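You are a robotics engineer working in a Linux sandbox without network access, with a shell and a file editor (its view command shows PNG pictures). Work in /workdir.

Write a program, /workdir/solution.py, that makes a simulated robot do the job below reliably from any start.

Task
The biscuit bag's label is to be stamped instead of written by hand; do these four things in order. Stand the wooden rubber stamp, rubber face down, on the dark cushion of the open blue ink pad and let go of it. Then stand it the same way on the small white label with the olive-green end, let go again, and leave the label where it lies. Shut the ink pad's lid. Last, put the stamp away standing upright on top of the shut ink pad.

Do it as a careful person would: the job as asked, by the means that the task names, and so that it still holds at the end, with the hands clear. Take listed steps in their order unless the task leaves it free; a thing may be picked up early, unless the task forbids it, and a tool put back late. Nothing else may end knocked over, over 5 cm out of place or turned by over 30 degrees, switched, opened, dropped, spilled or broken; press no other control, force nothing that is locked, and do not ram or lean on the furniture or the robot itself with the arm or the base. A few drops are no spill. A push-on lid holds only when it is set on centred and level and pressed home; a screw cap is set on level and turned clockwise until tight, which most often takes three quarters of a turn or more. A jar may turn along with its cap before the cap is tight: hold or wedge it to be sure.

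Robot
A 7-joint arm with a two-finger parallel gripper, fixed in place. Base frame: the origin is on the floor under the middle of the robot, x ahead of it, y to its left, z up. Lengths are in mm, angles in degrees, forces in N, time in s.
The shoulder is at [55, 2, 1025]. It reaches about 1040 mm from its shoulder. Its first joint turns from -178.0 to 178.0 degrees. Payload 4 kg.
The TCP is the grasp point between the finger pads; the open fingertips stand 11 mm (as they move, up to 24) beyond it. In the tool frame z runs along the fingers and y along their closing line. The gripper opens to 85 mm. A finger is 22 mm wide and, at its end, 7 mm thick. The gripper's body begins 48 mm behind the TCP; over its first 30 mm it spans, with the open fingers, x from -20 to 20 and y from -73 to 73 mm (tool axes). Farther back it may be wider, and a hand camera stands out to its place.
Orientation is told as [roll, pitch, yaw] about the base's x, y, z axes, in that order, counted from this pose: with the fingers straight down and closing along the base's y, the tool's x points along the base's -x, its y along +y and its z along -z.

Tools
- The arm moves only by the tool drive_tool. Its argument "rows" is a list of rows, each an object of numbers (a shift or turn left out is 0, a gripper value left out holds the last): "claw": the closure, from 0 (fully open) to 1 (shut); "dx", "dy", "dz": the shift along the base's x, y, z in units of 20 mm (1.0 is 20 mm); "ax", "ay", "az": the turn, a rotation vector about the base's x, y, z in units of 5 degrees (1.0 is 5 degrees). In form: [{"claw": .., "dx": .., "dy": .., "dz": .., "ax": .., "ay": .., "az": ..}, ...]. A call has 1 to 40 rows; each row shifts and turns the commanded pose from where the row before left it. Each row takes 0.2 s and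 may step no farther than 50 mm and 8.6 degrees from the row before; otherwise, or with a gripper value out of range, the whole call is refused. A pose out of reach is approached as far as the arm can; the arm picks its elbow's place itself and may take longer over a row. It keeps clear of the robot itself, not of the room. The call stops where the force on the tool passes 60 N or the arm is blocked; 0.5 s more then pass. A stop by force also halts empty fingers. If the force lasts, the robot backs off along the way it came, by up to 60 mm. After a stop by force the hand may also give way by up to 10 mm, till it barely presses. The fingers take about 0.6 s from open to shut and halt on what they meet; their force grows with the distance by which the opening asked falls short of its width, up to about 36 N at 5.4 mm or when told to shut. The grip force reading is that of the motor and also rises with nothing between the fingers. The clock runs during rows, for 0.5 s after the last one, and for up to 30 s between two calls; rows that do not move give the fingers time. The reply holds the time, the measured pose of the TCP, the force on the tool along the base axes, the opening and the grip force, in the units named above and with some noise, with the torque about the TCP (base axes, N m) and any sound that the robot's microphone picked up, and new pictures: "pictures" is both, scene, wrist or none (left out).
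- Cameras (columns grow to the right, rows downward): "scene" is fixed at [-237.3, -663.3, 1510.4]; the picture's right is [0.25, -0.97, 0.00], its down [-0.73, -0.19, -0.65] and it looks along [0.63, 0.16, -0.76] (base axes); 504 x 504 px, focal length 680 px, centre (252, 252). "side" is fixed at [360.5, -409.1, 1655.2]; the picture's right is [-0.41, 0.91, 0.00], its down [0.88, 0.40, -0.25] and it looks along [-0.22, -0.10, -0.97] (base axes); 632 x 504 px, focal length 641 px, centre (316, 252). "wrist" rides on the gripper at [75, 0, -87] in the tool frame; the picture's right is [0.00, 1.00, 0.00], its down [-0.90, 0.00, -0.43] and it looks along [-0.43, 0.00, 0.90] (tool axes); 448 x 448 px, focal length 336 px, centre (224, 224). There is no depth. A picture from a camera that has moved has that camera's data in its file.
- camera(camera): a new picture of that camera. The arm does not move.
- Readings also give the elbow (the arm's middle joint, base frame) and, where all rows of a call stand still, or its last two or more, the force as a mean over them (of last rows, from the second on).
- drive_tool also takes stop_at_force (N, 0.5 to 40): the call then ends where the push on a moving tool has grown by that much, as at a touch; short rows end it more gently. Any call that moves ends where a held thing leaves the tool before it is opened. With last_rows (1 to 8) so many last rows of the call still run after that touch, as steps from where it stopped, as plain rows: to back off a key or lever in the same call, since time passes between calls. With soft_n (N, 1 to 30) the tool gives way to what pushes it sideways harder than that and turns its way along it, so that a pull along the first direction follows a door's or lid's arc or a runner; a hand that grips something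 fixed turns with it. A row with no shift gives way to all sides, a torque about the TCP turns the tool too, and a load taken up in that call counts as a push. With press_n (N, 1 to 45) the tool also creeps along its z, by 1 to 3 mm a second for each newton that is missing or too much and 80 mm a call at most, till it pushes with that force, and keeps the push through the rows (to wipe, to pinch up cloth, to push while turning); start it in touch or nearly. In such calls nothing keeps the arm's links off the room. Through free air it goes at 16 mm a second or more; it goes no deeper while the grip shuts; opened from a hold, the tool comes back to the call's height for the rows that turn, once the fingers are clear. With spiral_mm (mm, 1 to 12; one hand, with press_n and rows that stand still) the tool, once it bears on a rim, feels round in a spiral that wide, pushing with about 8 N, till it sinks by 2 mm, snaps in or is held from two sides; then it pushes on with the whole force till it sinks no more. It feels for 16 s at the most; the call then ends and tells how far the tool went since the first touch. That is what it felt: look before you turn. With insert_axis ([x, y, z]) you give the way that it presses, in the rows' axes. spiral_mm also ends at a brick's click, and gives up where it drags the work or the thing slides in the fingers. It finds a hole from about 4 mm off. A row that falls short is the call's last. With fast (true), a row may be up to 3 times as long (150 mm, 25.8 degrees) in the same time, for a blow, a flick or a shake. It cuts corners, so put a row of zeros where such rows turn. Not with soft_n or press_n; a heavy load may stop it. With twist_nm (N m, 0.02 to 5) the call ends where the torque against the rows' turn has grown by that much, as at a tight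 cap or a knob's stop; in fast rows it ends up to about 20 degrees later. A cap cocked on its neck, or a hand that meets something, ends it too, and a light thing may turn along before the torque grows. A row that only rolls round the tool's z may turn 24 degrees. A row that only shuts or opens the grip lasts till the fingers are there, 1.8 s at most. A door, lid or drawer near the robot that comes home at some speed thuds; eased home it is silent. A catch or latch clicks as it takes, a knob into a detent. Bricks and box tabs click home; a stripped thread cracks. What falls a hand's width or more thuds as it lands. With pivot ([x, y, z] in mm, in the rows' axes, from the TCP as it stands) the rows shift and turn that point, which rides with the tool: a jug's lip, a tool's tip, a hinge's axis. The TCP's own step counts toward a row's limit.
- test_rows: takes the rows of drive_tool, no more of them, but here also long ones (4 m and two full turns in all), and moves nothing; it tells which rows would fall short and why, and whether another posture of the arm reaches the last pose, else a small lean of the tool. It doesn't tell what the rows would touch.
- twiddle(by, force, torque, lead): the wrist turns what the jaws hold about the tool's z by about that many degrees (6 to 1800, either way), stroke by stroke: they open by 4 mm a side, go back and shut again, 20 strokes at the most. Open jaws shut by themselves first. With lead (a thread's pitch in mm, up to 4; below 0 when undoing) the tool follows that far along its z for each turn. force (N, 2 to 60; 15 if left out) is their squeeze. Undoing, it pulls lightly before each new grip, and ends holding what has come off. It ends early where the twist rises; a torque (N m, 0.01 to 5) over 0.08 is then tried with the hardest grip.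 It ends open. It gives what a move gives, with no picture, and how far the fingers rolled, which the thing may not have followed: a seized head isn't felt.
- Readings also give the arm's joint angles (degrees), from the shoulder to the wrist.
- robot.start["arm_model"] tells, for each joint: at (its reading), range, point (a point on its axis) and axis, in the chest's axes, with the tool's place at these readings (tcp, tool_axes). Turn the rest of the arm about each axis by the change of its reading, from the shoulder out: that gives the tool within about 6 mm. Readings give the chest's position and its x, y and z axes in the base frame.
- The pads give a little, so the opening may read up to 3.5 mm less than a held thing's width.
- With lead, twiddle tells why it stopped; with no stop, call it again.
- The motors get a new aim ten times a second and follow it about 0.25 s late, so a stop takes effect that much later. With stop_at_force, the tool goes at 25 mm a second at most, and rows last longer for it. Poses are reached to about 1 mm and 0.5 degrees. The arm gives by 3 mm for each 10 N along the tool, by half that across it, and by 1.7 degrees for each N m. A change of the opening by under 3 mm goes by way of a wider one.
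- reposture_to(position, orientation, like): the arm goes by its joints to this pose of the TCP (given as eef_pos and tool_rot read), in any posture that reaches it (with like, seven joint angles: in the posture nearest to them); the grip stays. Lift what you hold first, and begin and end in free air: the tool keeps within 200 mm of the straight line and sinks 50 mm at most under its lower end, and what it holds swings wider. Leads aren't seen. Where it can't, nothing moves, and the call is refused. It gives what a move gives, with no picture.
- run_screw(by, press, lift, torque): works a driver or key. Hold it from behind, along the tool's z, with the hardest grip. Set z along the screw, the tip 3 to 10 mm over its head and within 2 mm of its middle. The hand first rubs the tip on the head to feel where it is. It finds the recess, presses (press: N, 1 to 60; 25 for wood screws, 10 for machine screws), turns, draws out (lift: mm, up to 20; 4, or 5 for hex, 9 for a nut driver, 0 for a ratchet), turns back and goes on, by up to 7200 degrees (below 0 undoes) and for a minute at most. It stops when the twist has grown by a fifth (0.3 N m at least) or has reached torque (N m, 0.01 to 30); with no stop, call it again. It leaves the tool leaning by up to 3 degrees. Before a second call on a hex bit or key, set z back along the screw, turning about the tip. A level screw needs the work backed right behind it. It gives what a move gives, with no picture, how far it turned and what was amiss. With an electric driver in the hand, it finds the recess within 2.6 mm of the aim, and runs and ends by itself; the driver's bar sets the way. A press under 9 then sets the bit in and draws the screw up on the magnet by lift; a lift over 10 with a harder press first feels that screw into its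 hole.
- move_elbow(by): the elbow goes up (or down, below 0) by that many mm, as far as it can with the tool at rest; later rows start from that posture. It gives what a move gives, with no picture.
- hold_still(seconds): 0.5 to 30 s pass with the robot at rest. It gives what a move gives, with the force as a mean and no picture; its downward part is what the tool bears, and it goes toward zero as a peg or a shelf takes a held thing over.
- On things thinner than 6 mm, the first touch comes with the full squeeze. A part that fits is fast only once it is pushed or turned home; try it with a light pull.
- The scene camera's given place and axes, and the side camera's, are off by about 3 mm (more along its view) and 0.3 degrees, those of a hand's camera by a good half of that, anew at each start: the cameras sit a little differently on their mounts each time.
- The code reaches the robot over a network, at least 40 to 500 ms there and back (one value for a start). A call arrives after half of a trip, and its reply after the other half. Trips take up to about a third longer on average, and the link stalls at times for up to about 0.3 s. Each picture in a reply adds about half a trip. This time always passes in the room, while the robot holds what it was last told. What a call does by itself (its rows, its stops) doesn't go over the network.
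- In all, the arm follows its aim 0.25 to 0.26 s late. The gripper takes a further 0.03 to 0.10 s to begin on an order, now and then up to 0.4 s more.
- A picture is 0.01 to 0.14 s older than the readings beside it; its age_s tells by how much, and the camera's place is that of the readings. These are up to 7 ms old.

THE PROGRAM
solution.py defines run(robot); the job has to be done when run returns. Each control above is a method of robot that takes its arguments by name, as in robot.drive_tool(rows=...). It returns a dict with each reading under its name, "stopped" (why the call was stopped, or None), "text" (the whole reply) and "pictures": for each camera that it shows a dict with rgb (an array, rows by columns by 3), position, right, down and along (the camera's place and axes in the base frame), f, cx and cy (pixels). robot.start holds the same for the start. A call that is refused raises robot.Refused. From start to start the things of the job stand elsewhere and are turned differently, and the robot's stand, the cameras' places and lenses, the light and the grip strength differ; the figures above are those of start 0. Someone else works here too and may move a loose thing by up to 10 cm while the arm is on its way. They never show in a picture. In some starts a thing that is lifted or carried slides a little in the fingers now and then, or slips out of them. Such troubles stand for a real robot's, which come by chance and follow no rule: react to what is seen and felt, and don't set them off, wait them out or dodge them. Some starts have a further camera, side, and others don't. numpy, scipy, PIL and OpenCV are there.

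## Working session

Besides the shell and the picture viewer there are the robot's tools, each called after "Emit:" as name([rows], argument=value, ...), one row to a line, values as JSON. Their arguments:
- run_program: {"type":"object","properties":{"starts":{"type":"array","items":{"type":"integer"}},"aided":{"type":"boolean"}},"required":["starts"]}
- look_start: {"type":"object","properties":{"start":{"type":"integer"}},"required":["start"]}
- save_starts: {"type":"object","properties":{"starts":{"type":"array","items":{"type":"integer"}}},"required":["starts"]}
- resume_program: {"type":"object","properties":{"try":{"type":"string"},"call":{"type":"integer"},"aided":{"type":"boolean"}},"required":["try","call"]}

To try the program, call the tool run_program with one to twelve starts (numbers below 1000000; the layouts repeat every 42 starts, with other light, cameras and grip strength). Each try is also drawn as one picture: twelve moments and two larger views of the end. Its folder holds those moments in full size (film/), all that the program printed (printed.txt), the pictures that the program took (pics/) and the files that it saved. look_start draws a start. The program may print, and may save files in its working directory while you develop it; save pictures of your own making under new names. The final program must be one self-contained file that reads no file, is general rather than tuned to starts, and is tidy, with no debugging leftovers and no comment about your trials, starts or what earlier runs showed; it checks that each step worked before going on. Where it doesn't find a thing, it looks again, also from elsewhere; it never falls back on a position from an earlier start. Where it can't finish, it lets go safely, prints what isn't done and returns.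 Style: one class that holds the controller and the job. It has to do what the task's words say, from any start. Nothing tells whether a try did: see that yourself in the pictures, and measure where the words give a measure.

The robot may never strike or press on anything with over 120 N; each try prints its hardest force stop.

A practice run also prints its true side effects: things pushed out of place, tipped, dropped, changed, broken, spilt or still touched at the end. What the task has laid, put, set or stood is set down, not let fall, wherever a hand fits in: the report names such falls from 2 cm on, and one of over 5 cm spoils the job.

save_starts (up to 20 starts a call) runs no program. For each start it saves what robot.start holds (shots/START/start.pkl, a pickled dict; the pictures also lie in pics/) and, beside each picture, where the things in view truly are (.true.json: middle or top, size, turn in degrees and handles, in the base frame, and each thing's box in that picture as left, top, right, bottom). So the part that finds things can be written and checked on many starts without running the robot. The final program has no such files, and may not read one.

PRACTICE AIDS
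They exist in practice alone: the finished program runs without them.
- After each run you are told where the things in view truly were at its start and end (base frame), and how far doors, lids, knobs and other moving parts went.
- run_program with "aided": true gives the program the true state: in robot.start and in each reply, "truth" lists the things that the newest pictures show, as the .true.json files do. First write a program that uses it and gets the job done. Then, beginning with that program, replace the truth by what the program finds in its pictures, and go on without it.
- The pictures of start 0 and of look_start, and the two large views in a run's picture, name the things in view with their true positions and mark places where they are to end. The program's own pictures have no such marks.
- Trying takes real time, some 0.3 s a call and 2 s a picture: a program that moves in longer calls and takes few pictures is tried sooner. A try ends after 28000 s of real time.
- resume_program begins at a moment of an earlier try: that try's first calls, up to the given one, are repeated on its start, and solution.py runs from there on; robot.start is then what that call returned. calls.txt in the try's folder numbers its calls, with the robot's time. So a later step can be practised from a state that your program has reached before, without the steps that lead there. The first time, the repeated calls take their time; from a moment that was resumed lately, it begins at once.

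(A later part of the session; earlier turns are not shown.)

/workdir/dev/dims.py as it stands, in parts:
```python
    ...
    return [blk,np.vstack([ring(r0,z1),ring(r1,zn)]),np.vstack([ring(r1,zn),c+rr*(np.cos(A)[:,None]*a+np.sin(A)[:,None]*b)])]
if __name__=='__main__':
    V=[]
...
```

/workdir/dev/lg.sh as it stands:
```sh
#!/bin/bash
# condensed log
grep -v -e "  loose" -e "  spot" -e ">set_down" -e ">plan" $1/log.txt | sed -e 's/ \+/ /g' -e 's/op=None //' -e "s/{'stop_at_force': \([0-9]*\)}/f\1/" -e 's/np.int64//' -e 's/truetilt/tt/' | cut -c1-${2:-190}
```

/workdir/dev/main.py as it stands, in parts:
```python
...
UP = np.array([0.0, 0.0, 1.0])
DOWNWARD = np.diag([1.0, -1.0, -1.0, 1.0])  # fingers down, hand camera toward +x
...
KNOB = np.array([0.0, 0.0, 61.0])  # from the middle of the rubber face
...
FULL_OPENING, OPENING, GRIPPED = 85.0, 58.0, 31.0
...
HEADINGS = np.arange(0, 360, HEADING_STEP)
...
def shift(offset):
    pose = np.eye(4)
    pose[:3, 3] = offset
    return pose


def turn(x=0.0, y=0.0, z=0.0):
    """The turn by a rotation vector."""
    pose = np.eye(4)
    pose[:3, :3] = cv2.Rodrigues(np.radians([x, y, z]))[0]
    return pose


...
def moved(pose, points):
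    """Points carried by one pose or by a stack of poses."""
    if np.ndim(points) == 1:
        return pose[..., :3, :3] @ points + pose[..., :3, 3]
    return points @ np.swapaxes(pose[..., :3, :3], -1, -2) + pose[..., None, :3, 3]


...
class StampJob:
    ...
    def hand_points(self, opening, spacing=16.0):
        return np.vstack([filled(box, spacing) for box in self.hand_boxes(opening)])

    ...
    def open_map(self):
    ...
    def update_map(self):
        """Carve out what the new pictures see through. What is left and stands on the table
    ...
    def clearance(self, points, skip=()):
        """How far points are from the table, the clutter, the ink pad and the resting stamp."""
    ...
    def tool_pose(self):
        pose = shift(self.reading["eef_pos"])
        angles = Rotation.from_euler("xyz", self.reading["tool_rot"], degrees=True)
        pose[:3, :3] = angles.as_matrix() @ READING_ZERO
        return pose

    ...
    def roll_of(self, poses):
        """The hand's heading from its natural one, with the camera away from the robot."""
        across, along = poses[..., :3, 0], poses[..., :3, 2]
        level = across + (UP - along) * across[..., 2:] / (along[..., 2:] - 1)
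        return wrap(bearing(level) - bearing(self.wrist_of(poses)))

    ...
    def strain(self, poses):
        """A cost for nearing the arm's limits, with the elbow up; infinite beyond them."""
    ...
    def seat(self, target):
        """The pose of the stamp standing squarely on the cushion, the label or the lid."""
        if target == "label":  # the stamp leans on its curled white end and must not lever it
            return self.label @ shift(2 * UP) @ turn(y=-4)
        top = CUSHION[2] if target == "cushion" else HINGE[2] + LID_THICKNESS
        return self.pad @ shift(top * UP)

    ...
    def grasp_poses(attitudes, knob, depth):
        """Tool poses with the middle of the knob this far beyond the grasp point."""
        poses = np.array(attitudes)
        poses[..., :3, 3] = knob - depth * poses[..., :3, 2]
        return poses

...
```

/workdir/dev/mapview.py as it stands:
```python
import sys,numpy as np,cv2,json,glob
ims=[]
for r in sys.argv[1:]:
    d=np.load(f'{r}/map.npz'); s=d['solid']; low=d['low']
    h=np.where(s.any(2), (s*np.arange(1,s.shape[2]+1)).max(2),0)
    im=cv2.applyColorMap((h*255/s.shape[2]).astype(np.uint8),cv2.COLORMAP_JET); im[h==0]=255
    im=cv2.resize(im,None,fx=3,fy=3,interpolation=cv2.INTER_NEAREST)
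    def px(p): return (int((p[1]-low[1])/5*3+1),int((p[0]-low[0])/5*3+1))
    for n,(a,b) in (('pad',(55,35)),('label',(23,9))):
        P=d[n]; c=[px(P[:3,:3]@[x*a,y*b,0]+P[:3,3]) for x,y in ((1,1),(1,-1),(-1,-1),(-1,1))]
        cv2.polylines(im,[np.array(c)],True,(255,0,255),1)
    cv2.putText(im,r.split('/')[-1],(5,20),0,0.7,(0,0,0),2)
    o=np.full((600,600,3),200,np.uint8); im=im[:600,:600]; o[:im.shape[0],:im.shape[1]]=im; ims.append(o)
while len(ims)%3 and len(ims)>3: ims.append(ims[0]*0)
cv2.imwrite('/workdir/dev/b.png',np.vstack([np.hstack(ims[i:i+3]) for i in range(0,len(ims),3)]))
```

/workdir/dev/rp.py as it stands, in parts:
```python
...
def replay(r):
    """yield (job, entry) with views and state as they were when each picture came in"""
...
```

Emit:
run_program(starts=[237,1301,2468,5077,9123,20011,33333,47001,123456,777001])

```text
start 237: the program ran to its end; ended at 97 s after 27 calls; force stops 0; side effects: none; picture: runs/015_start237/film.png
truly, at the start (base frame, mm): rubber stamp middle [146.0, -538.0, 789.0], turned 123.0 degrees; ink pad middle [289.0, -581.0, 757.0], turned 171.0 degrees; sticky label middle [161.0, -793.0, 752.0], turned 172.0 degrees; ink pad lid middle [280.0, -638.0, 788.0], turned to 115.1 degrees (shut 0.0, open 180.0); blue marker pen middle [258.0, -727.0, 822.0], turned -102.0 degrees; mesh pen holder middle [219.0, -728.0, 796.0], turned -131.0 degrees; blue marker cap middle [247.0, -738.0, 768.0], turned -102.0 degrees
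truly, at the end (base frame, mm): rubber stamp middle [290.0, -582.0, 803.0], turned 172.0 degrees; ink pad middle [289.0, -581.0, 757.0], turned 171.0 degrees; sticky label middle [161.0, -793.0, 752.0], turned 172.0 degrees; ink pad lid middle [280.0, -638.0, 788.0], turned to 115.2 degrees (shut 0.0, open 180.0); mesh pen holder middle [219.0, -728.0, 796.0], turned -131.0 degrees; blue marker pen middle [258.0, -727.0, 822.0], turned -102.0 degrees; backing paper middle [161.0, -793.0, 750.0], turned 172.0 degrees; pillow biscuit middle [-102.0, -866.0, 767.0], turned -22.0 degrees; pillow biscuit middle [-120.0, -841.0, 755.0], turned -114.0 degrees; chocolate tart middle [-90.0, -873.0, 756.0], turned -117.0 degrees; pillow biscuit middle [-111.0, -857.0, 755.0], turned -29.0 degrees; pillow biscuit middle [-121.0, -877.0, 765.0], turned -13.0 degrees; pillow biscuit middle [-118.0, -871.0, 755.0], turned -18.0 degrees; pillow biscuit middle [-77.0, -908.0, 755.0], turned -97.0 degrees; blue marker cap middle [247.0, -738.0, 768.0], turned -102.0 degrees; pillow biscuit middle [-94.0, -903.0, 755.0], turned -47.0 degrees
truly, parts that move: ink pad lid turns from 0 (shut) to 180 (open) degrees: 115.1 at the start, 115.1 to 115.2 on the way, 115.2 at the end; kitchen scale tare button slides from 0 (shut) to 2 (open) mm: -0 at the start, -0 to -0 on the way, -0 at the end
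Done: find the ink pad, the label and the stamp.
Done: stand the stamp on the cushion.
Stopped: there is no clear way to bring the stamp to the label. Not done: stand the stamp on the label; shut the lid; stand the stamp on the shut ink pad.

start 1301: the program ran to its end; ended at 152 s after 55 calls; force stops 0; side effects: none; picture: runs/015_start1301/film.png
truly, at the start (base frame, mm): rubber stamp middle [132.0, -552.0, 789.0], turned -139.0 degrees; ink pad middle [199.0, -634.0, 757.0], turned 18.0 degrees; sticky label middle [67.0, -684.0, 752.0], turned -27.0 degrees; ink pad lid middle [182.0, -579.0, 788.0], turned to 115.1 degrees (shut 0.0, open 180.0); backing paper middle [67.0, -684.0, 750.0], turned -27.0 degrees; blue marker pen middle [149.0, -765.0, 822.0], turned -102.0 degrees; mesh pen holder middle [111.0, -766.0, 796.0], turned -131.0 degrees; blue marker cap middle [138.0, -776.0, 768.0], turned -102.0 degrees
truly, at the end (base frame, mm): rubber stamp middle [201.0, -640.0, 805.0], turned -164.0 degrees; ink pad middle [202.0, -642.0, 757.0], turned 17.0 degrees; sticky label middle [67.0, -684.0, 752.0], turned -27.0 degrees; ink pad lid middle [202.0, -642.0, 765.0], turned to -0.0 degrees (shut 0.0, open 180.0); blue marker pen middle [149.0, -765.0, 822.0], turned -102.0 degrees; mesh pen holder middle [111.0, -766.0, 796.0], turned -131.0 degrees; backing paper middle [67.0, -684.0, 750.0], turned -27.0 degrees; blue marker cap middle [138.0, -776.0, 768.0], turned -102.0 degrees; pillow biscuit middle [-147.0, -908.0, 755.0], turned -97.0 degrees
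truly, parts that move: ink pad lid turns from 0 (shut) to 180 (open) degrees: 115.1 at the start, -0 to 115.2 on the way, -0 at the end; kitchen scale tare button slides from 0 (shut) to 2 (open) mm: -0 at the start, -0 to -0 on the way, -0 at the end
Done: find the ink pad, the label and the stamp.
Done: stand the stamp on the cushion.
Done: stand the stamp on the label.
Done: shut the lid.
Done: stand the stamp on the shut ink pad.

start 2468: the program ran to its end; ended at 197 s after 59 calls; force stops 0; side effects: none; picture: runs/015_start2468/film.png
truly, at the start (base frame, mm): rubber stamp middle [479.0, -426.0, 789.0], turned 51.0 degrees; ink pad middle [779.0, -371.0, 757.0], turned 8.0 degrees; sticky label middle [502.0, -685.0, 752.0], turned 100.0 degrees; ink pad lid middle [771.0, -314.0, 788.0], turned to 115.1 degrees (shut 0.0, open 180.0); tongs middle [650.0, 175.0, 765.0], turned -84.0 degrees; kitchen scale tare button middle [793.0, -11.0, 769.0], slid to -0.0 (shut 0.0, open 2.0); pillow biscuit middle [763.0, 220.0, 759.0], turned 25.0 degrees; pillow biscuit middle [787.0, 219.0, 759.0], turned -7.0 degrees; pillow biscuit middle [784.0, 247.0, 759.0], turned 35.0 degrees; pillow biscuit dish middle [785.0, 260.0, 764.0], turned -85.0 degrees; pillow biscuit middle [816.0, 223.0, 759.0], turned -40.0 degrees; pillow biscuit middle [809.0, 247.0, 759.0], turned 75.0 degrees; pillow biscuit middle [782.0, 296.0, 759.0], turned -42.0 degrees; kitchen scale middle [875.0, 50.0, 759.0], turned -86.0 degrees; chocolate tart middle [922.0, 195.0, 760.0], turned -57.0 degrees
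truly, at the end (base frame, mm): rubber stamp middle [781.0, -374.0, 805.0], turned 157.0 degrees; ink pad middle [781.0, -375.0, 757.0], turned 9.0 degrees; sticky label middle [502.0, -685.0, 752.0], turned 100.0 degrees; ink pad lid middle [781.0, -375.0, 765.0], turned to -0.0 degrees (shut 0.0, open 180.0); blue marker pen middle [646.0, -595.0, 822.0], turned -57.0 degrees; blue marker cap middle [646.0, -610.0, 768.0], turned -57.0 degrees; mesh pen holder middle [620.0, -622.0, 796.0], turned -86.0 degrees; kitchen scale tare button middle [793.0, -11.0, 769.0], slid to -0.0 (shut 0.0, open 2.0); backing paper middle [502.0, -685.0, 750.0], turned 100.0 degrees
truly, parts that move: ink pad lid turns from 0 (shut) to 180 (open) degrees: 115.1 at the start, -0 to 115.2 on the way, -0 at the end; kitchen scale tare button slides from 0 (shut) to 2 (open) mm: -0 at the start, -0 to -0 on the way, -0 at the end
Done: find the ink pad, the label and the stamp.
Done: stand the stamp on the cushion.
Done: stand the stamp on the label.
Done: shut the lid.
Done: stand the stamp on the shut ink pad.

start 5077: the program ran to its end; ended at 197 s after 57 calls; force stops 0; side effects: none; picture: runs/015_start5077/film.png
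truly, at the start (base frame, mm): rubber stamp middle [432.0, -314.0, 789.0], turned -66.0 degrees; ink pad middle [417.0, -188.0, 757.0], turned 13.0 degrees; sticky label middle [516.0, -556.0, 752.0], turned -132.0 degrees; ink pad lid middle [404.0, -132.0, 788.0], turned to 115.1 degrees (shut 0.0, open 180.0); blue marker pen middle [596.0, -402.0, 822.0], turned -57.0 degrees; mesh pen holder middle [570.0, -430.0, 796.0], turned -86.0 degrees; blue marker cap middle [596.0, -418.0, 768.0], turned -57.0 degrees; backing paper middle [516.0, -556.0, 750.0], turned -132.0 degrees
truly, at the end (base frame, mm): rubber stamp middle [418.0, -193.0, 805.0], turned -148.0 degrees; ink pad middle [419.0, -194.0, 757.0], turned 12.0 degrees; sticky label middle [516.0, -556.0, 752.0], turned -132.0 degrees; ink pad lid middle [419.0, -194.0, 765.0], turned to -0.0 degrees (shut 0.0, open 180.0); blue marker pen middle [596.0, -402.0, 822.0], turned -57.0 degrees; mesh pen holder middle [570.0, -430.0, 796.0], turned -86.0 degrees; blue marker cap middle [596.0, -418.0, 768.0], turned -57.0 degrees; backing paper middle [516.0, -556.0, 750.0], turned -132.0 degrees
truly, parts that move: ink pad lid turns from 0 (shut) to 180 (open) degrees: 115.1 at the start, -0 to 115.2 on the way, -0 at the end
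Done: find the ink pad, the label and the stamp.
Done: stand the stamp on the cushion.
Done: stand the stamp on the label.
Done: shut the lid.
Done: stand the stamp on the shut ink pad.

start 9123: the program ran to its end; ended at 156 s after 56 calls; force stops 0; side effects: none; picture: runs/015_start9123/film.png
truly, at the start (base frame, mm): rubber stamp middle [142.0, -586.0, 789.0], turned 33.0 degrees; ink pad middle [273.0, -706.0, 757.0], turned -47.0 degrees; sticky label middle [170.0, -846.0, 752.0], turned 78.0 degrees; ink pad lid middle [316.0, -667.0, 788.0], turned to 115.1 degrees (shut 0.0, open 180.0)
truly, at the end (base frame, mm): rubber stamp middle [271.0, -709.0, 805.0], turned -47.0 degrees; ink pad middle [273.0, -709.0, 757.0], turned -47.0 degrees; sticky label middle [170.0, -846.0, 752.0], turned 78.0 degrees; ink pad lid middle [273.0, -709.0, 765.0], turned to -0.0 degrees (shut 0.0, open 180.0); backing paper middle [170.0, -846.0, 750.0], turned 78.0 degrees; blue marker pen middle [105.0, -880.0, 822.0], turned -102.0 degrees; mesh pen holder middle [67.0, -881.0, 796.0], turned -131.0 degrees; blue marker cap middle [94.0, -891.0, 768.0], turned -102.0 degrees
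truly, parts that move: ink pad lid turns from 0 (shut) to 180 (open) degrees: 115.1 at the start, -0 to 115.2 on the way, -0 at the end; kitchen scale tare button slides from 0 (shut) to 2 (open) mm: -0 at the start, -0 to -0 on the way, -0 at the end
Done: find the ink pad, the label and the stamp.
Done: stand the stamp on the cushion.
Done: stand the stamp on the label.
Done: shut the lid.
Done: stand the stamp on the shut ink pad.

start 20011: the program ran to its end; ended at 145 s after 51 calls; force stops 0; side effects: none; picture: runs/015_start20011/film.png
truly, at the start (base frame, mm): rubber stamp middle [59.0, -494.0, 789.0], turned 34.0 degrees; ink pad middle [324.0, -535.0, 757.0], turned -101.0 degrees; sticky label middle [69.0, -590.0, 752.0], turned 80.0 degrees; ink pad lid middle [381.0, -546.0, 788.0], turned to 115.1 degrees (shut 0.0, open 180.0); backing paper middle [69.0, -590.0, 750.0], turned 80.0 degrees; blue marker pen middle [61.0, -783.0, 822.0], turned -102.0 degrees; mesh pen holder middle [23.0, -783.0, 796.0], turned -131.0 degrees; blue marker cap middle [50.0, -794.0, 768.0], turned -102.0 degrees
truly, at the end (base frame, mm): rubber stamp middle [324.0, -534.0, 805.0], turned 79.0 degrees; ink pad middle [324.0, -535.0, 757.0], turned -101.0 degrees; ink pad lid middle [324.0, -535.0, 765.0], turned to -0.0 degrees (shut 0.0, open 180.0); kitchen scale tare button middle [589.0, -462.0, 769.0], slid to -0.0 (shut 0.0, open 2.0); blue marker pen middle [61.0, -783.0, 822.0], turned -102.0 degrees; kitchen scale middle [690.0, -477.0, 759.0], turned -131.0 degrees; blue marker cap middle [50.0, -794.0, 768.0], turned -102.0 degrees; mesh pen holder middle [23.0, -783.0, 796.0], turned -131.0 degrees
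truly, parts that move: ink pad lid turns from 0 (shut) to 180 (open) degrees: 115.1 at the start, -0 to 115.2 on the way, -0 at the end; kitchen scale tare button slides from 0 (shut) to 2 (open) mm: -0 at the start, -0 to -0 on the way, -0 at the end
Done: find the ink pad, the label and the stamp.
Done: stand the stamp on the cushion.
Done: stand the stamp on the label.
Done: shut the lid.
Done: stand the stamp on the shut ink pad.

start 33333: the program ran to its end; ended at 402 s after 159 calls; force stops 0; side effects: none; picture: runs/015_start33333/film.png
truly, at the start (base frame, mm): rubber stamp middle [146.0, -538.0, 789.0], turned 123.0 degrees; ink pad middle [288.0, -581.0, 757.0], turned 171.0 degrees; sticky label middle [161.0, -793.0, 752.0], turned 172.0 degrees; ink pad lid middle [280.0, -638.0, 788.0], turned to 115.1 degrees (shut 0.0, open 180.0)
truly, at the end (base frame, mm): rubber stamp middle [284.0, -578.0, 803.0], turned -178.0 degrees; ink pad middle [288.0, -581.0, 757.0], turned 171.0 degrees; sticky label middle [161.0, -793.0, 752.0], turned 172.0 degrees; ink pad lid middle [280.0, -638.0, 788.0], turned to 115.7 degrees (shut 0.0, open 180.0); blue marker pen middle [257.0, -727.0, 822.0], turned -102.0 degrees; mesh pen holder middle [219.0, -728.0, 796.0], turned -131.0 degrees; blue marker cap middle [246.0, -739.0, 768.0], turned -102.0 degrees; backing paper middle [161.0, -793.0, 750.0], turned 172.0 degrees; chocolate tart middle [-91.0, -873.0, 756.0], turned -117.0 degrees; pillow biscuit middle [-102.0, -866.0, 767.0], turned -22.0 degrees; pillow biscuit middle [-77.0, -908.0, 755.0], turned -97.0 degrees; biscuit bag middle [-65.0, -924.0, 755.0]; pillow biscuit middle [-112.0, -857.0, 755.0],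 turned -29.0 degrees; pillow biscuit middle [-120.0, -840.0, 755.0], turned -114.0 degrees; pillow biscuit middle [-94.0, -902.0, 755.0], turned -47.0 degrees; pillow biscuit middle [-121.0, -877.0, 765.0], turned -13.0 degrees
truly, parts that move: ink pad lid turns from 0 (shut) to 180 (open) degrees: 115.1 at the start, 115.1 to 115.7 on the way, 115.7 at the end; kitchen scale tare button slides from 0 (shut) to 2 (open) mm: -0 at the start, -0 to -0 on the way, -0 at the end
Done: find the ink pad, the label and the stamp.
Done: stand the stamp on the cushion.
Stopped: the stamp would not stand on the label. Not done: stand the stamp on the label; shut the lid; stand the stamp on the shut ink pad.

start 47001: the program ran to its end; ended at 191 s after 57 calls; force stops 0; side effects: none; picture: runs/015_start47001/film.png
truly, at the start (base frame, mm): rubber stamp middle [469.0, -374.0, 789.0], turned 94.0 degrees; ink pad middle [390.0, -224.0, 757.0], turned -103.0 degrees; sticky label middle [494.0, -563.0, 752.0], turned 66.0 degrees; ink pad lid middle [446.0, -237.0, 788.0], turned to 115.1 degrees (shut 0.0, open 180.0); backing paper middle [494.0, -563.0, 750.0], turned 66.0 degrees
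truly, at the end (base frame, mm): rubber stamp middle [388.0, -222.0, 805.0], turned 77.0 degrees; ink pad middle [389.0, -223.0, 757.0], turned -103.0 degrees; sticky label middle [494.0, -563.0, 752.0], turned 66.0 degrees; ink pad lid middle [389.0, -223.0, 765.0], turned to -0.0 degrees (shut 0.0, open 180.0); backing paper middle [494.0, -563.0, 750.0], turned 66.0 degrees; blue marker pen middle [646.0, -547.0, 822.0], turned -57.0 degrees
truly, parts that move: ink pad lid turns from 0 (shut) to 180 (open) degrees: 115.1 at the start, -0 to 115.2 on the way, -0 at the end; kitchen scale tare button slides from 0 (shut) to 2 (open) mm: -0 at the start, -0 to -0 on the way, -0 at the end
Done: find the ink pad, the label and the stamp.
Done: stand the stamp on the cushion.
Done: stand the stamp on the label.
Done: shut the lid.
Done: stand the stamp on the shut ink pad.

start 123456: the program ran to its end; ended at 199 s after 55 calls; force stops 0; side effects: none; picture: runs/015_start123456/film.png
truly, at the start (base frame, mm): rubber stamp middle [387.0, -310.0, 789.0], turned 101.0 degrees; ink pad middle [752.0, -294.0, 757.0], turned -172.0 degrees; sticky label middle [487.0, -548.0, 752.0], turned 24.0 degrees; ink pad lid middle [760.0, -351.0, 788.0], turned to 115.1 degrees (shut 0.0, open 180.0); kitchen scale tare button middle [743.0, 39.0, 769.0], slid to -0.0 (shut 0.0, open 2.0); tongs middle [600.0, 225.0, 765.0], turned -84.0 degrees; kitchen scale middle [825.0, 100.0, 759.0], turned -86.0 degrees; pillow biscuit middle [713.0, 270.0, 759.0], turned 25.0 degrees; pillow biscuit middle [737.0, 269.0, 759.0], turned -7.0 degrees
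truly, at the end (base frame, mm): rubber stamp middle [753.0, -290.0, 805.0], turned -172.0 degrees; ink pad middle [752.0, -292.0, 757.0], turned -172.0 degrees; sticky label middle [487.0, -548.0, 752.0], turned 24.0 degrees; ink pad lid middle [752.0, -292.0, 765.0], turned to -0.0 degrees (shut 0.0, open 180.0); blue marker pen middle [596.0, -547.0, 822.0], turned -57.0 degrees; kitchen scale tare button middle [743.0, 39.0, 769.0], slid to -0.0 (shut 0.0, open 2.0); blue marker cap middle [596.0, -563.0, 768.0], turned -57.0 degrees; mesh pen holder middle [570.0, -575.0, 796.0], turned -86.0 degrees; backing paper middle [487.0, -548.0, 750.0], turned 24.0 degrees; kitchen scale middle [825.0, 100.0, 759.0], turned -86.0 degrees
truly, parts that move: ink pad lid turns from 0 (shut) to 180 (open) degrees: 115.1 at the start, -0 to 115.2 on the way, -0 at the end; kitchen scale tare button slides from 0 (shut) to 2 (open) mm: -0 at the start, -0 to -0 on the way, -0 at the end
Done: find the ink pad, the label and the stamp.
Done: stand the stamp on the cushion.
Done: stand the stamp on the label.
Done: shut the lid.
Done: stand the stamp on the shut ink pad.

start 777001: the program ran to its end; ended at 174 s after 57 calls; force stops 0; side effects: none; picture: runs/015_start777001/film.png
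truly, at the start (base frame, mm): rubber stamp middle [60.0, -482.0, 789.0], turned -26.0 degrees; ink pad middle [384.0, -805.0, 757.0], turned -42.0 degrees; sticky label middle [63.0, -706.0, 752.0], turned 76.0 degrees; ink pad lid middle [422.0, -763.0, 788.0], turned to 115.1 degrees (shut 0.0, open 180.0); backing paper middle [63.0, -706.0, 750.0], turned 76.0 degrees; mesh pen holder middle [168.0, -779.0, 796.0], turned -131.0 degrees
truly, at the end (base frame, mm): rubber stamp middle [383.0, -808.0, 805.0], turned -40.0 degrees; ink pad middle [383.0, -808.0, 757.0], turned -42.0 degrees; sticky label middle [63.0, -706.0, 752.0], turned 76.0 degrees; ink pad lid middle [383.0, -808.0, 765.0], turned to -0.0 degrees (shut 0.0, open 180.0); blue marker pen middle [207.0, -778.0, 822.0], turned -102.0 degrees; mesh pen holder middle [168.0, -779.0, 796.0], turned -131.0 degrees; kitchen scale tare button middle [624.0, -568.0, 769.0], slid to -0.0 (shut 0.0, open 2.0); kitchen scale middle [725.0, -583.0, 759.0], turned -131.0 degrees
truly, parts that move: ink pad lid turns from 0 (shut) to 180 (open) degrees: 115.1 at the start, -0 to 115.2 on the way, -0 at the end; kitchen scale tare button slides from 0 (shut) to 2 (open) mm: -0 at the start, -0 to -0 on the way, -0 at the end
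Done: find the ink pad, the label and the stamp.
Done: stand the stamp on the cushion.
Done: stand the stamp on the label.
Done: shut the lid.
Done: stand the stamp on the shut ink pad.
```

```bash
cd /workdir; dev/lg.sh runs/015_start33333 175 | sed -n '/>transfer label/,$p' | grep -v "op=85\|f6\|op=38\|op=0\|>find\|>pick" | head -48; dev/lg.sh runs/014_start22 175 | sed -n '/>place lid/,/<place False/p' | head -12;  python dev/mapview.py runs/015_start237 runs/015_start33333 runs/011_start111
```

```text
 71.3 p16 >transfer label
 71.3 p16 <plan_transfer None 1.2s
 71.3 p16 >look_round
 83.9 p19 >look_round
 97.5 p22 <plan_transfer {'attitude': array([ 0.12, -0.26, -0.96]), 'depth': 1, 'skew': (180)} 0.9s
 103.8 p23 drive n=20 op=58.0 -> [ 277.5 -565.3 884.7] z[ 0.13 -0.26 -0.96] roll -41 off 1.8/0.2 w=58.4 g=0.0 F=[-0.3, 0.4, 0.1] j=[-80, 39, -16, 86, 14, 40, -51] 
 103.8 p23 see stamp True [ 285.1 -581.1 764.7] yaw -9.1 tilt 1.1 
 107.3 p24 see stamp True [ 285.6 -580.3 764.9] yaw -8.1 tilt 0.9 
 113.5 p25 drive n=5 -> [ 287.3 -579.9 850.9] z[ 0.13 -0.26 -0.96] roll -41 off 1.4/0.3 w=29.9 g=25.3 F=[0.4, -0.7, -0.8] j=[-78, 43, -16, 85, 16, 37, -52] 
 113.5 p25 held True [ 286.2 -581.8 789.6] yaw -8.6 tilt 1.2 knob [ 1. -0.1 0.6]
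 113.5 p25 <pick True 1.0s
 113.5 p25 >place label 180
 113.5 p25 <place False 0.2s
 113.5 p25 >put_down
 115.5 p26 drive n=4 -> [ 284.7 -580.9 850.7] z[ 0.13 -0.26 -0.96] roll -41 off 2.5/0.1 w=29.9 g=25.6 F=[-0.1, 0.1, -0.5] j=[-79, 44, -16, 84, 15, 37, -52] 
 115.5 p26 held True [ 283.8 -582.4 789.7] yaw -9.1 tilt 0.2 knob [1.6 0.2 0.3]
 119.0 p26 drive n=17 f4 -> [ 284.8 -580.6 827.3] z[ 0.13 -0.26 -0.96] roll -41 off 19.8/0.3 w=29.9 g=26.2 F=[-0.2, -0.2, 0.0] j=[-79, 46, -15, 86, 16, 34, -52] STOP in row 12
 120.4 p26 drive n=2 op=58.0 -> [ 285.7 -580.2 826.9] z[ 0.13 -0.26 -0.96] roll -41 off 1.1/0.0 w=57.6 g=0.0 F=[-0.6, -0.3, 0.3] j=[-78, 46, -15, 86, 16, 34, -52] 
 122.4 p27 drive n=6 -> [ 276.8 -563.6 884.3] z[ 0.13 -0.26 -0.96] roll -41 off 1.6/0.0 w=57.6 g=0.0 F=[0.5, -0.3, 0.4] j=[-80, 39, -16, 87, 13, 40, -51] 
 122.4 p27 <set_down True 0.1s
 127.2 p30 see stamp True [ 284.5 -580.6 764.8] yaw -8.9 tilt 2.0 
 133.8 p33 see label True [ 161.1 -792.3 750.6] yaw 172.2 tilt 0.0 
 133.8 p33 <transfer False 11.6s
 133.8 p33 >transfer label
 133.8 p33 <plan_transfer {'attitude': array([ 0.12, -0.26, -0.96]), 'depth': 1, 'skew': (180)} 1.3s
 139.2 p34 drive n=13 op=58.0 -> [ 277. -566. 883.1] z[ 0.13 -0.27 -0.95] roll -40 off 1.1/0.5 w=58.4 g=0.1 F=[0.3, -0.5, -0.6] j=[-79, 39, -15, 87, 13, 39, -50] 
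 139.2 p34 see stamp True [ 284.1 -582.1 764.8] yaw -9.6 tilt 1.1 
 142.9 p35 see stamp True [ 284.2 -580.9 764.9] yaw -8.4 tilt 1.0 
 149.2 p36 drive n=5 -> [ 285.4 -581.5 850.5] z[ 0.13 -0.27 -0.95] roll -41 off 0.8/0.5 w=30.1 g=26.1 F=[1.2, -0.5, -1.3] j=[-78, 43, -15, 85, 15, 36, -51] 
 149.2 p36 held True [ 284.2 -582.5 789.5] yaw -8.8 tilt 1.6 knob [ 0.2 -0.4 0.1]
 149.2 p36 <pick True 1.4s
 149.2 p36 >place label 180
 156.0 p37 drive n=25 -> [ 106.1 -732.6 848.6] z[-0. -0.29 -0.96] roll -43 off 0.7/0.6 w=30.1 g=25.8 F=[0.2, 0.4, -0.4] j=[-90, 57, -10, 54, 13, 53, -49] 
 156.0 p37 held True [ 102.6 -732.9 787.6] yaw -27.4 tilt 3.4 knob [ 0.4 -0.5 0.3]
 156.0 p37 see label True [ 162.2 -792.5 750.6] yaw 172.2 tilt 0.0 
 160.1 p38 drive n=11 -> [ 166.7 -791.2 837.8] z[ 0.04 -0.28 -0.96] roll -36 off 1.3/0.5 w=30.1 g=26.2 F=[-0.5, -0.7, 0.5] j=[-85, 71, -12, 24, 12, 68, -39] 
 160.1 p38 held True [ 162. -792.2 777.2] yaw -17.6 tilt 4.0 knob [ 0.6 0.1 -0.1]
 160.1 p38 see label False 
 160.1 p38 >has_moved label
 160.1 p40 <has_moved False 1.4s
 160.1 p40 <place False 3.9s
 160.1 p40 >put_down
 170.4 p41 drive n=32 -> [ 283.8 -581.1 848.5] z[ 0.16 -0.22 -0.96] roll -39 off 1.9/0.7 w=30.1 g=25.4 F=[0.9, 0.8, -0.7] j=[-80, 44, -15, 83, 11, 39, -47] 
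 170.4 p41 held True [ 283.5 -579.5 787.5] yaw -8.4 tilt 1.9 knob [0.5 0.3 0.1]
 174.1 p41 drive n=17 f4 -> [ 284.5 -582.2 827.6] z[ 0.15 -0.23 -0.96] roll -39 off 19.9/0.5 w=30.1 g=26.1 F=[1.2, -0.3, 1.0] j=[-79, 46, -15, 84, 11, 36, -47] STOP in row 12:
 175.8 p41 drive n=2 op=58.0 -> [ 284.5 -582.2 827.7] z[ 0.16 -0.22 -0.96] roll -39 off 0.1/0.1 w=57.7 g=0.0 F=[-0.3, -0.8, 0.4] j=[-79, 46, -15, 83, 11, 36, -47] 
 177.9 p42 drive n=6 -> [ 275.8 -568.3 884.2] z[ 0.16 -0.22 -0.96] roll -39 off 1.3/0.1 w=57.7 g=0.0 F=[-0.2, 0.8, 0.2] j=[-81, 40, -16, 84, 9, 42, -46] 
 177.9 p42 <set_down True 0.1s
 156.8 p33 >place lid 0
 166.3 p34 drive n=34 -> [ 436.3 -573. 859.8] z[ 0.36 0.14 -0.92] roll 75 off 2.7/0.6 w=30.4 g=40.5 F=[1.0, -0.3, 0.3] j=[-73, 62, -18, 45, -7, 73, 75] 
 166.3 p34 held True [ 438.4 -572.6 798.5] yaw 93.6 tilt 0.3 ERR [ 0.2 -0.8 -0.5] 0.6 tt 2 knob [1.6 0.2 1. ]
 166.3 p34 see pad False 
 166.3 p34 >has_moved pad
 166.3 p36 <has_moved False 0.3s
 166.3 p36 <place False 2.7s
 211.4 p47 >place lid 0
 220.9 p48 drive n=34 -> [ 420.2 -556.5 862.9] z[ 0.33 0.17 -0.93] roll 87 off 1.7/0.3 w=31.2 g=39.8 F=[0.4, 0.6, 0.1] j=[-74, 61, -20, 47, -5, 74, 85] 
 220.9 p48 held True [ 421.8 -555.7 798.9] yaw 93.1 tilt 0.2 ERR [ 0.6 0.3 -3.1] 0.1 tt 2 knob [ 0.3 -0.1 3.3]
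 220.9 p48 see pad True [ 467.3 -557.3 749.1] yaw 93.3 tilt 0.0 ERR [ 1.3 -0.3 -0.9] 0.3 tt 0 lid 3
 224.1 p49 drive n=7 -> [ 464.8 -557.7 854.8] z[ 0.32 0.17 -0.93] roll 83 off 2.5/0.2 w=31.2 g=40.2 F=[-1.0, 0.3, -0.8] j=[-69, 65, -19, 39, -5, 77, 82] 
```

View /workdir/dev/b.png

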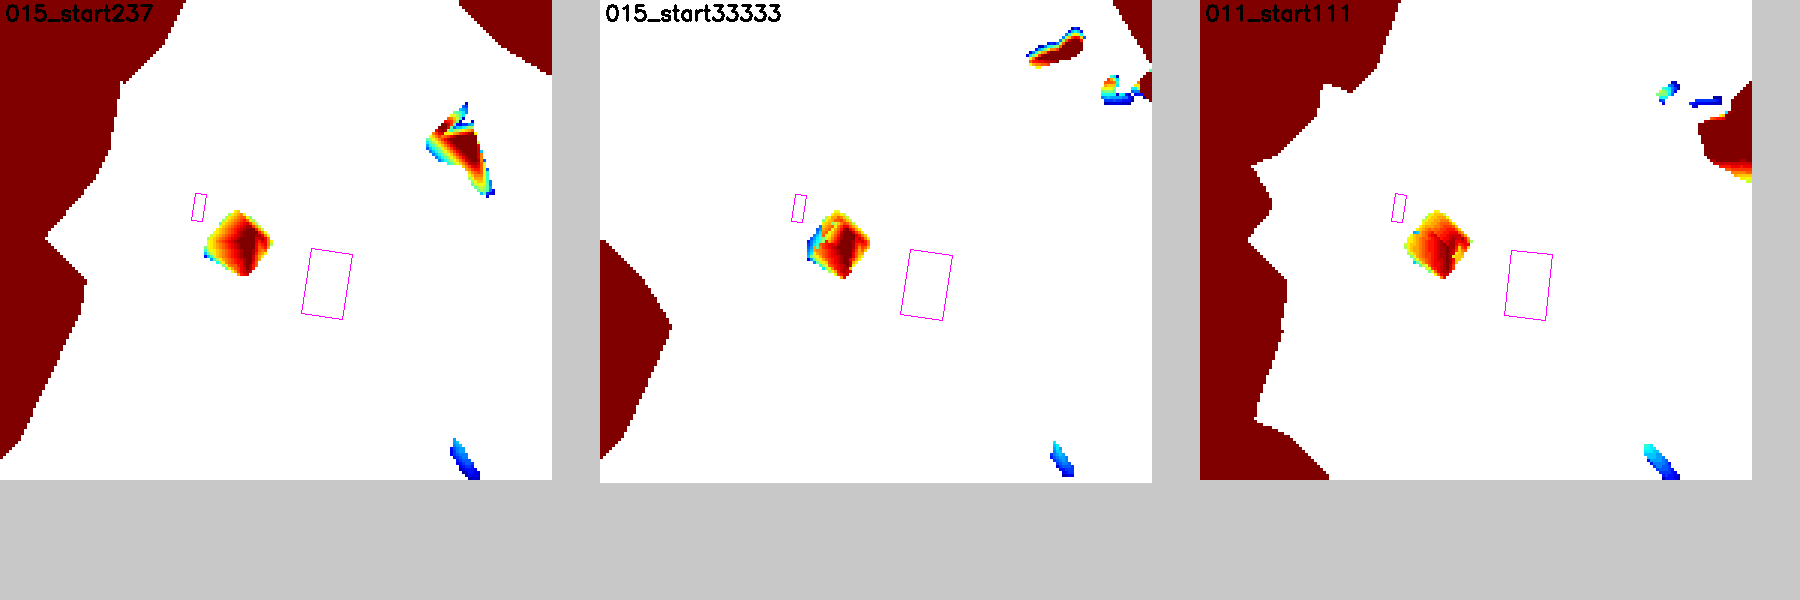

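```bash
cd /workdir; cat > dev/t9.py <<'EOF'
import sys; sys.path.insert(0,'/workdir/dev')
from rp import *
def state(r,upto):
    views=[]
    for j,d,take in replay(r):
        take(); views+= [j.views[n] for n in d['pics']]
        if d['n']==upto: break
    j.command=j.tool_pose(); j.uncarved=views; j.open_map(); j.update_map(); return j
if __name__=='__main__':
  for r,n in (('runs/015_start237',10),('runs/015_start33333',22)):
    j=state(r,n); print(j.upper_arm,j.forearm,j.hand_length,j.shoulder)
    H=shift((219,-728,750))@turn(z=-131)
    def true_gap(p):
        l=moved(np.linalg.inv(H),p); return np.linalg.norm(np.maximum(np.abs(l-(0,0,46))-(40,40,46),0),axis=-1).min(-1)
    body=j.hand_points(OPENING,8)
    for side in (0,12,-12,24,-24,36,-36):
        A=np.array([turn(z=h)@turn(x=side,y=-p)@DOWNWARD for h in HEADINGS for p in (-30,-15,0,12,24,33,41,48)])
        P=j.grasp_poses(A,moved(j.seat('label'),KNOB),1)
        st=np.maximum(j.strain(P),j.strain(shift(48*UP)@P))
        g=j.clearance(moved(P,body),('stamp','table')).min(-1); t=true_gap(moved(P,body))
        ok=st<6
        if ok.any():
            a=np.where(ok,g,-1).argmax(); b=np.where(ok,t,-1).argmax()
            print(side,'hull best',g[a].round(),'true',t[a].round(),'strain',st[a].round(1),P[a,:3,2].round(2),'roll',j.roll_of(P[a]).round(),'| true best',t[b].round(),'hull',g[b].round(),P[b,:3,2].round(2),j.roll_of(P[b]).round())
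EOF
python dev/t9.py
```

```text
420.7694618196525 314.421214297 309.50003231017604 [  55.    -2.1 1024.7]
0 hull best 0.0 true 0.0 strain 1.4 [-0.32 -0.38 -0.87] roll 123.0 | true best 6.0 hull 0.0 [-0.2  -0.35 -0.91] -44.0
12 hull best 0.0 true 0.0 strain 2.0 [-0.36 -0.4  -0.85] roll 142.0 | true best 12.0 hull 0.0 [-0.1  -0.44 -0.89] -52.0
-12 hull best 0.0 true 0.0 strain 0.6 [-0.33 -0.42 -0.85] roll 102.0 | true best 18.0 hull 0.0 [-0.01 -0.33 -0.94] 131.0
24 hull best 11.0 true 29.0 strain 2.1 [ 0.31 -0.26 -0.91] roll -41.0 | true best 29.0 hull 11.0 [ 0.31 -0.26 -0.91] -41.0
-24 hull best 5.0 true 4.0 strain 1.2 [ 0.59 -0.29 -0.76] roll 106.0 | true best 29.0 hull 0.0 [ 0.31 -0.26 -0.91] 139.0
36 hull best 25.0 true 26.0 strain 1.1 [ 0.56 -0.29 -0.78] roll -45.0 | true best 30.0 hull 22.0 [ 0.51 -0.29 -0.81] -26.0
-36 hull best 11.0 true 12.0 strain 1.1 [ 0.67 -0.35 -0.66] roll 118.0 | true best 25.0 hull 2.0 [ 0.52 -0.32 -0.79] 135.0
420.70528877113014 314.4009701002845 309.50008077543373 [  56.    -3.8 1024.9]
0 hull best 0.0 true 0.0 strain 1.1 [-0.32 -0.38 -0.87] roll 123.0 | true best 3.0 hull 0.0 [-0.2  -0.35 -0.91] -44.0
12 hull best 5.0 true 12.0 strain 1.7 [ 0.08 -0.28 -0.96] roll -37.0 | true best 18.0 hull 2.0 [ 0.03 -0.29 -0.96] -48.0
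-12 hull best 2.0 true 0.0 strain 2.0 [ 0.36 -0.4  -0.85] roll -160.0 | true best 16.0 hull 0.0 [-0.01 -0.33 -0.94] 131.0
24 hull best 15.0 true 25.0 strain 1.6 [ 0.31 -0.26 -0.91] roll -41.0 | true best 25.0 hull 15.0 [ 0.31 -0.26 -0.91] -41.0
-24 hull best 9.0 true 6.0 strain 1.7 [ 0.69 -0.26 -0.68] roll 109.0 | true best 25.0 hull 0.0 [ 0.31 -0.26 -0.91] 139.0
36 hull best 25.0 true 23.0 strain 0.8 [ 0.56 -0.29 -0.78] roll -45.0 | true best 26.0 hull 25.0 [ 0.51 -0.29 -0.81] -26.0
-36 hull best 13.0 true 17.0 strain 1.5 [ 0.61 -0.3  -0.73] roll 127.0 | true best 22.0 hull 3.0 [ 0.52 -0.32 -0.79] 134.0
```

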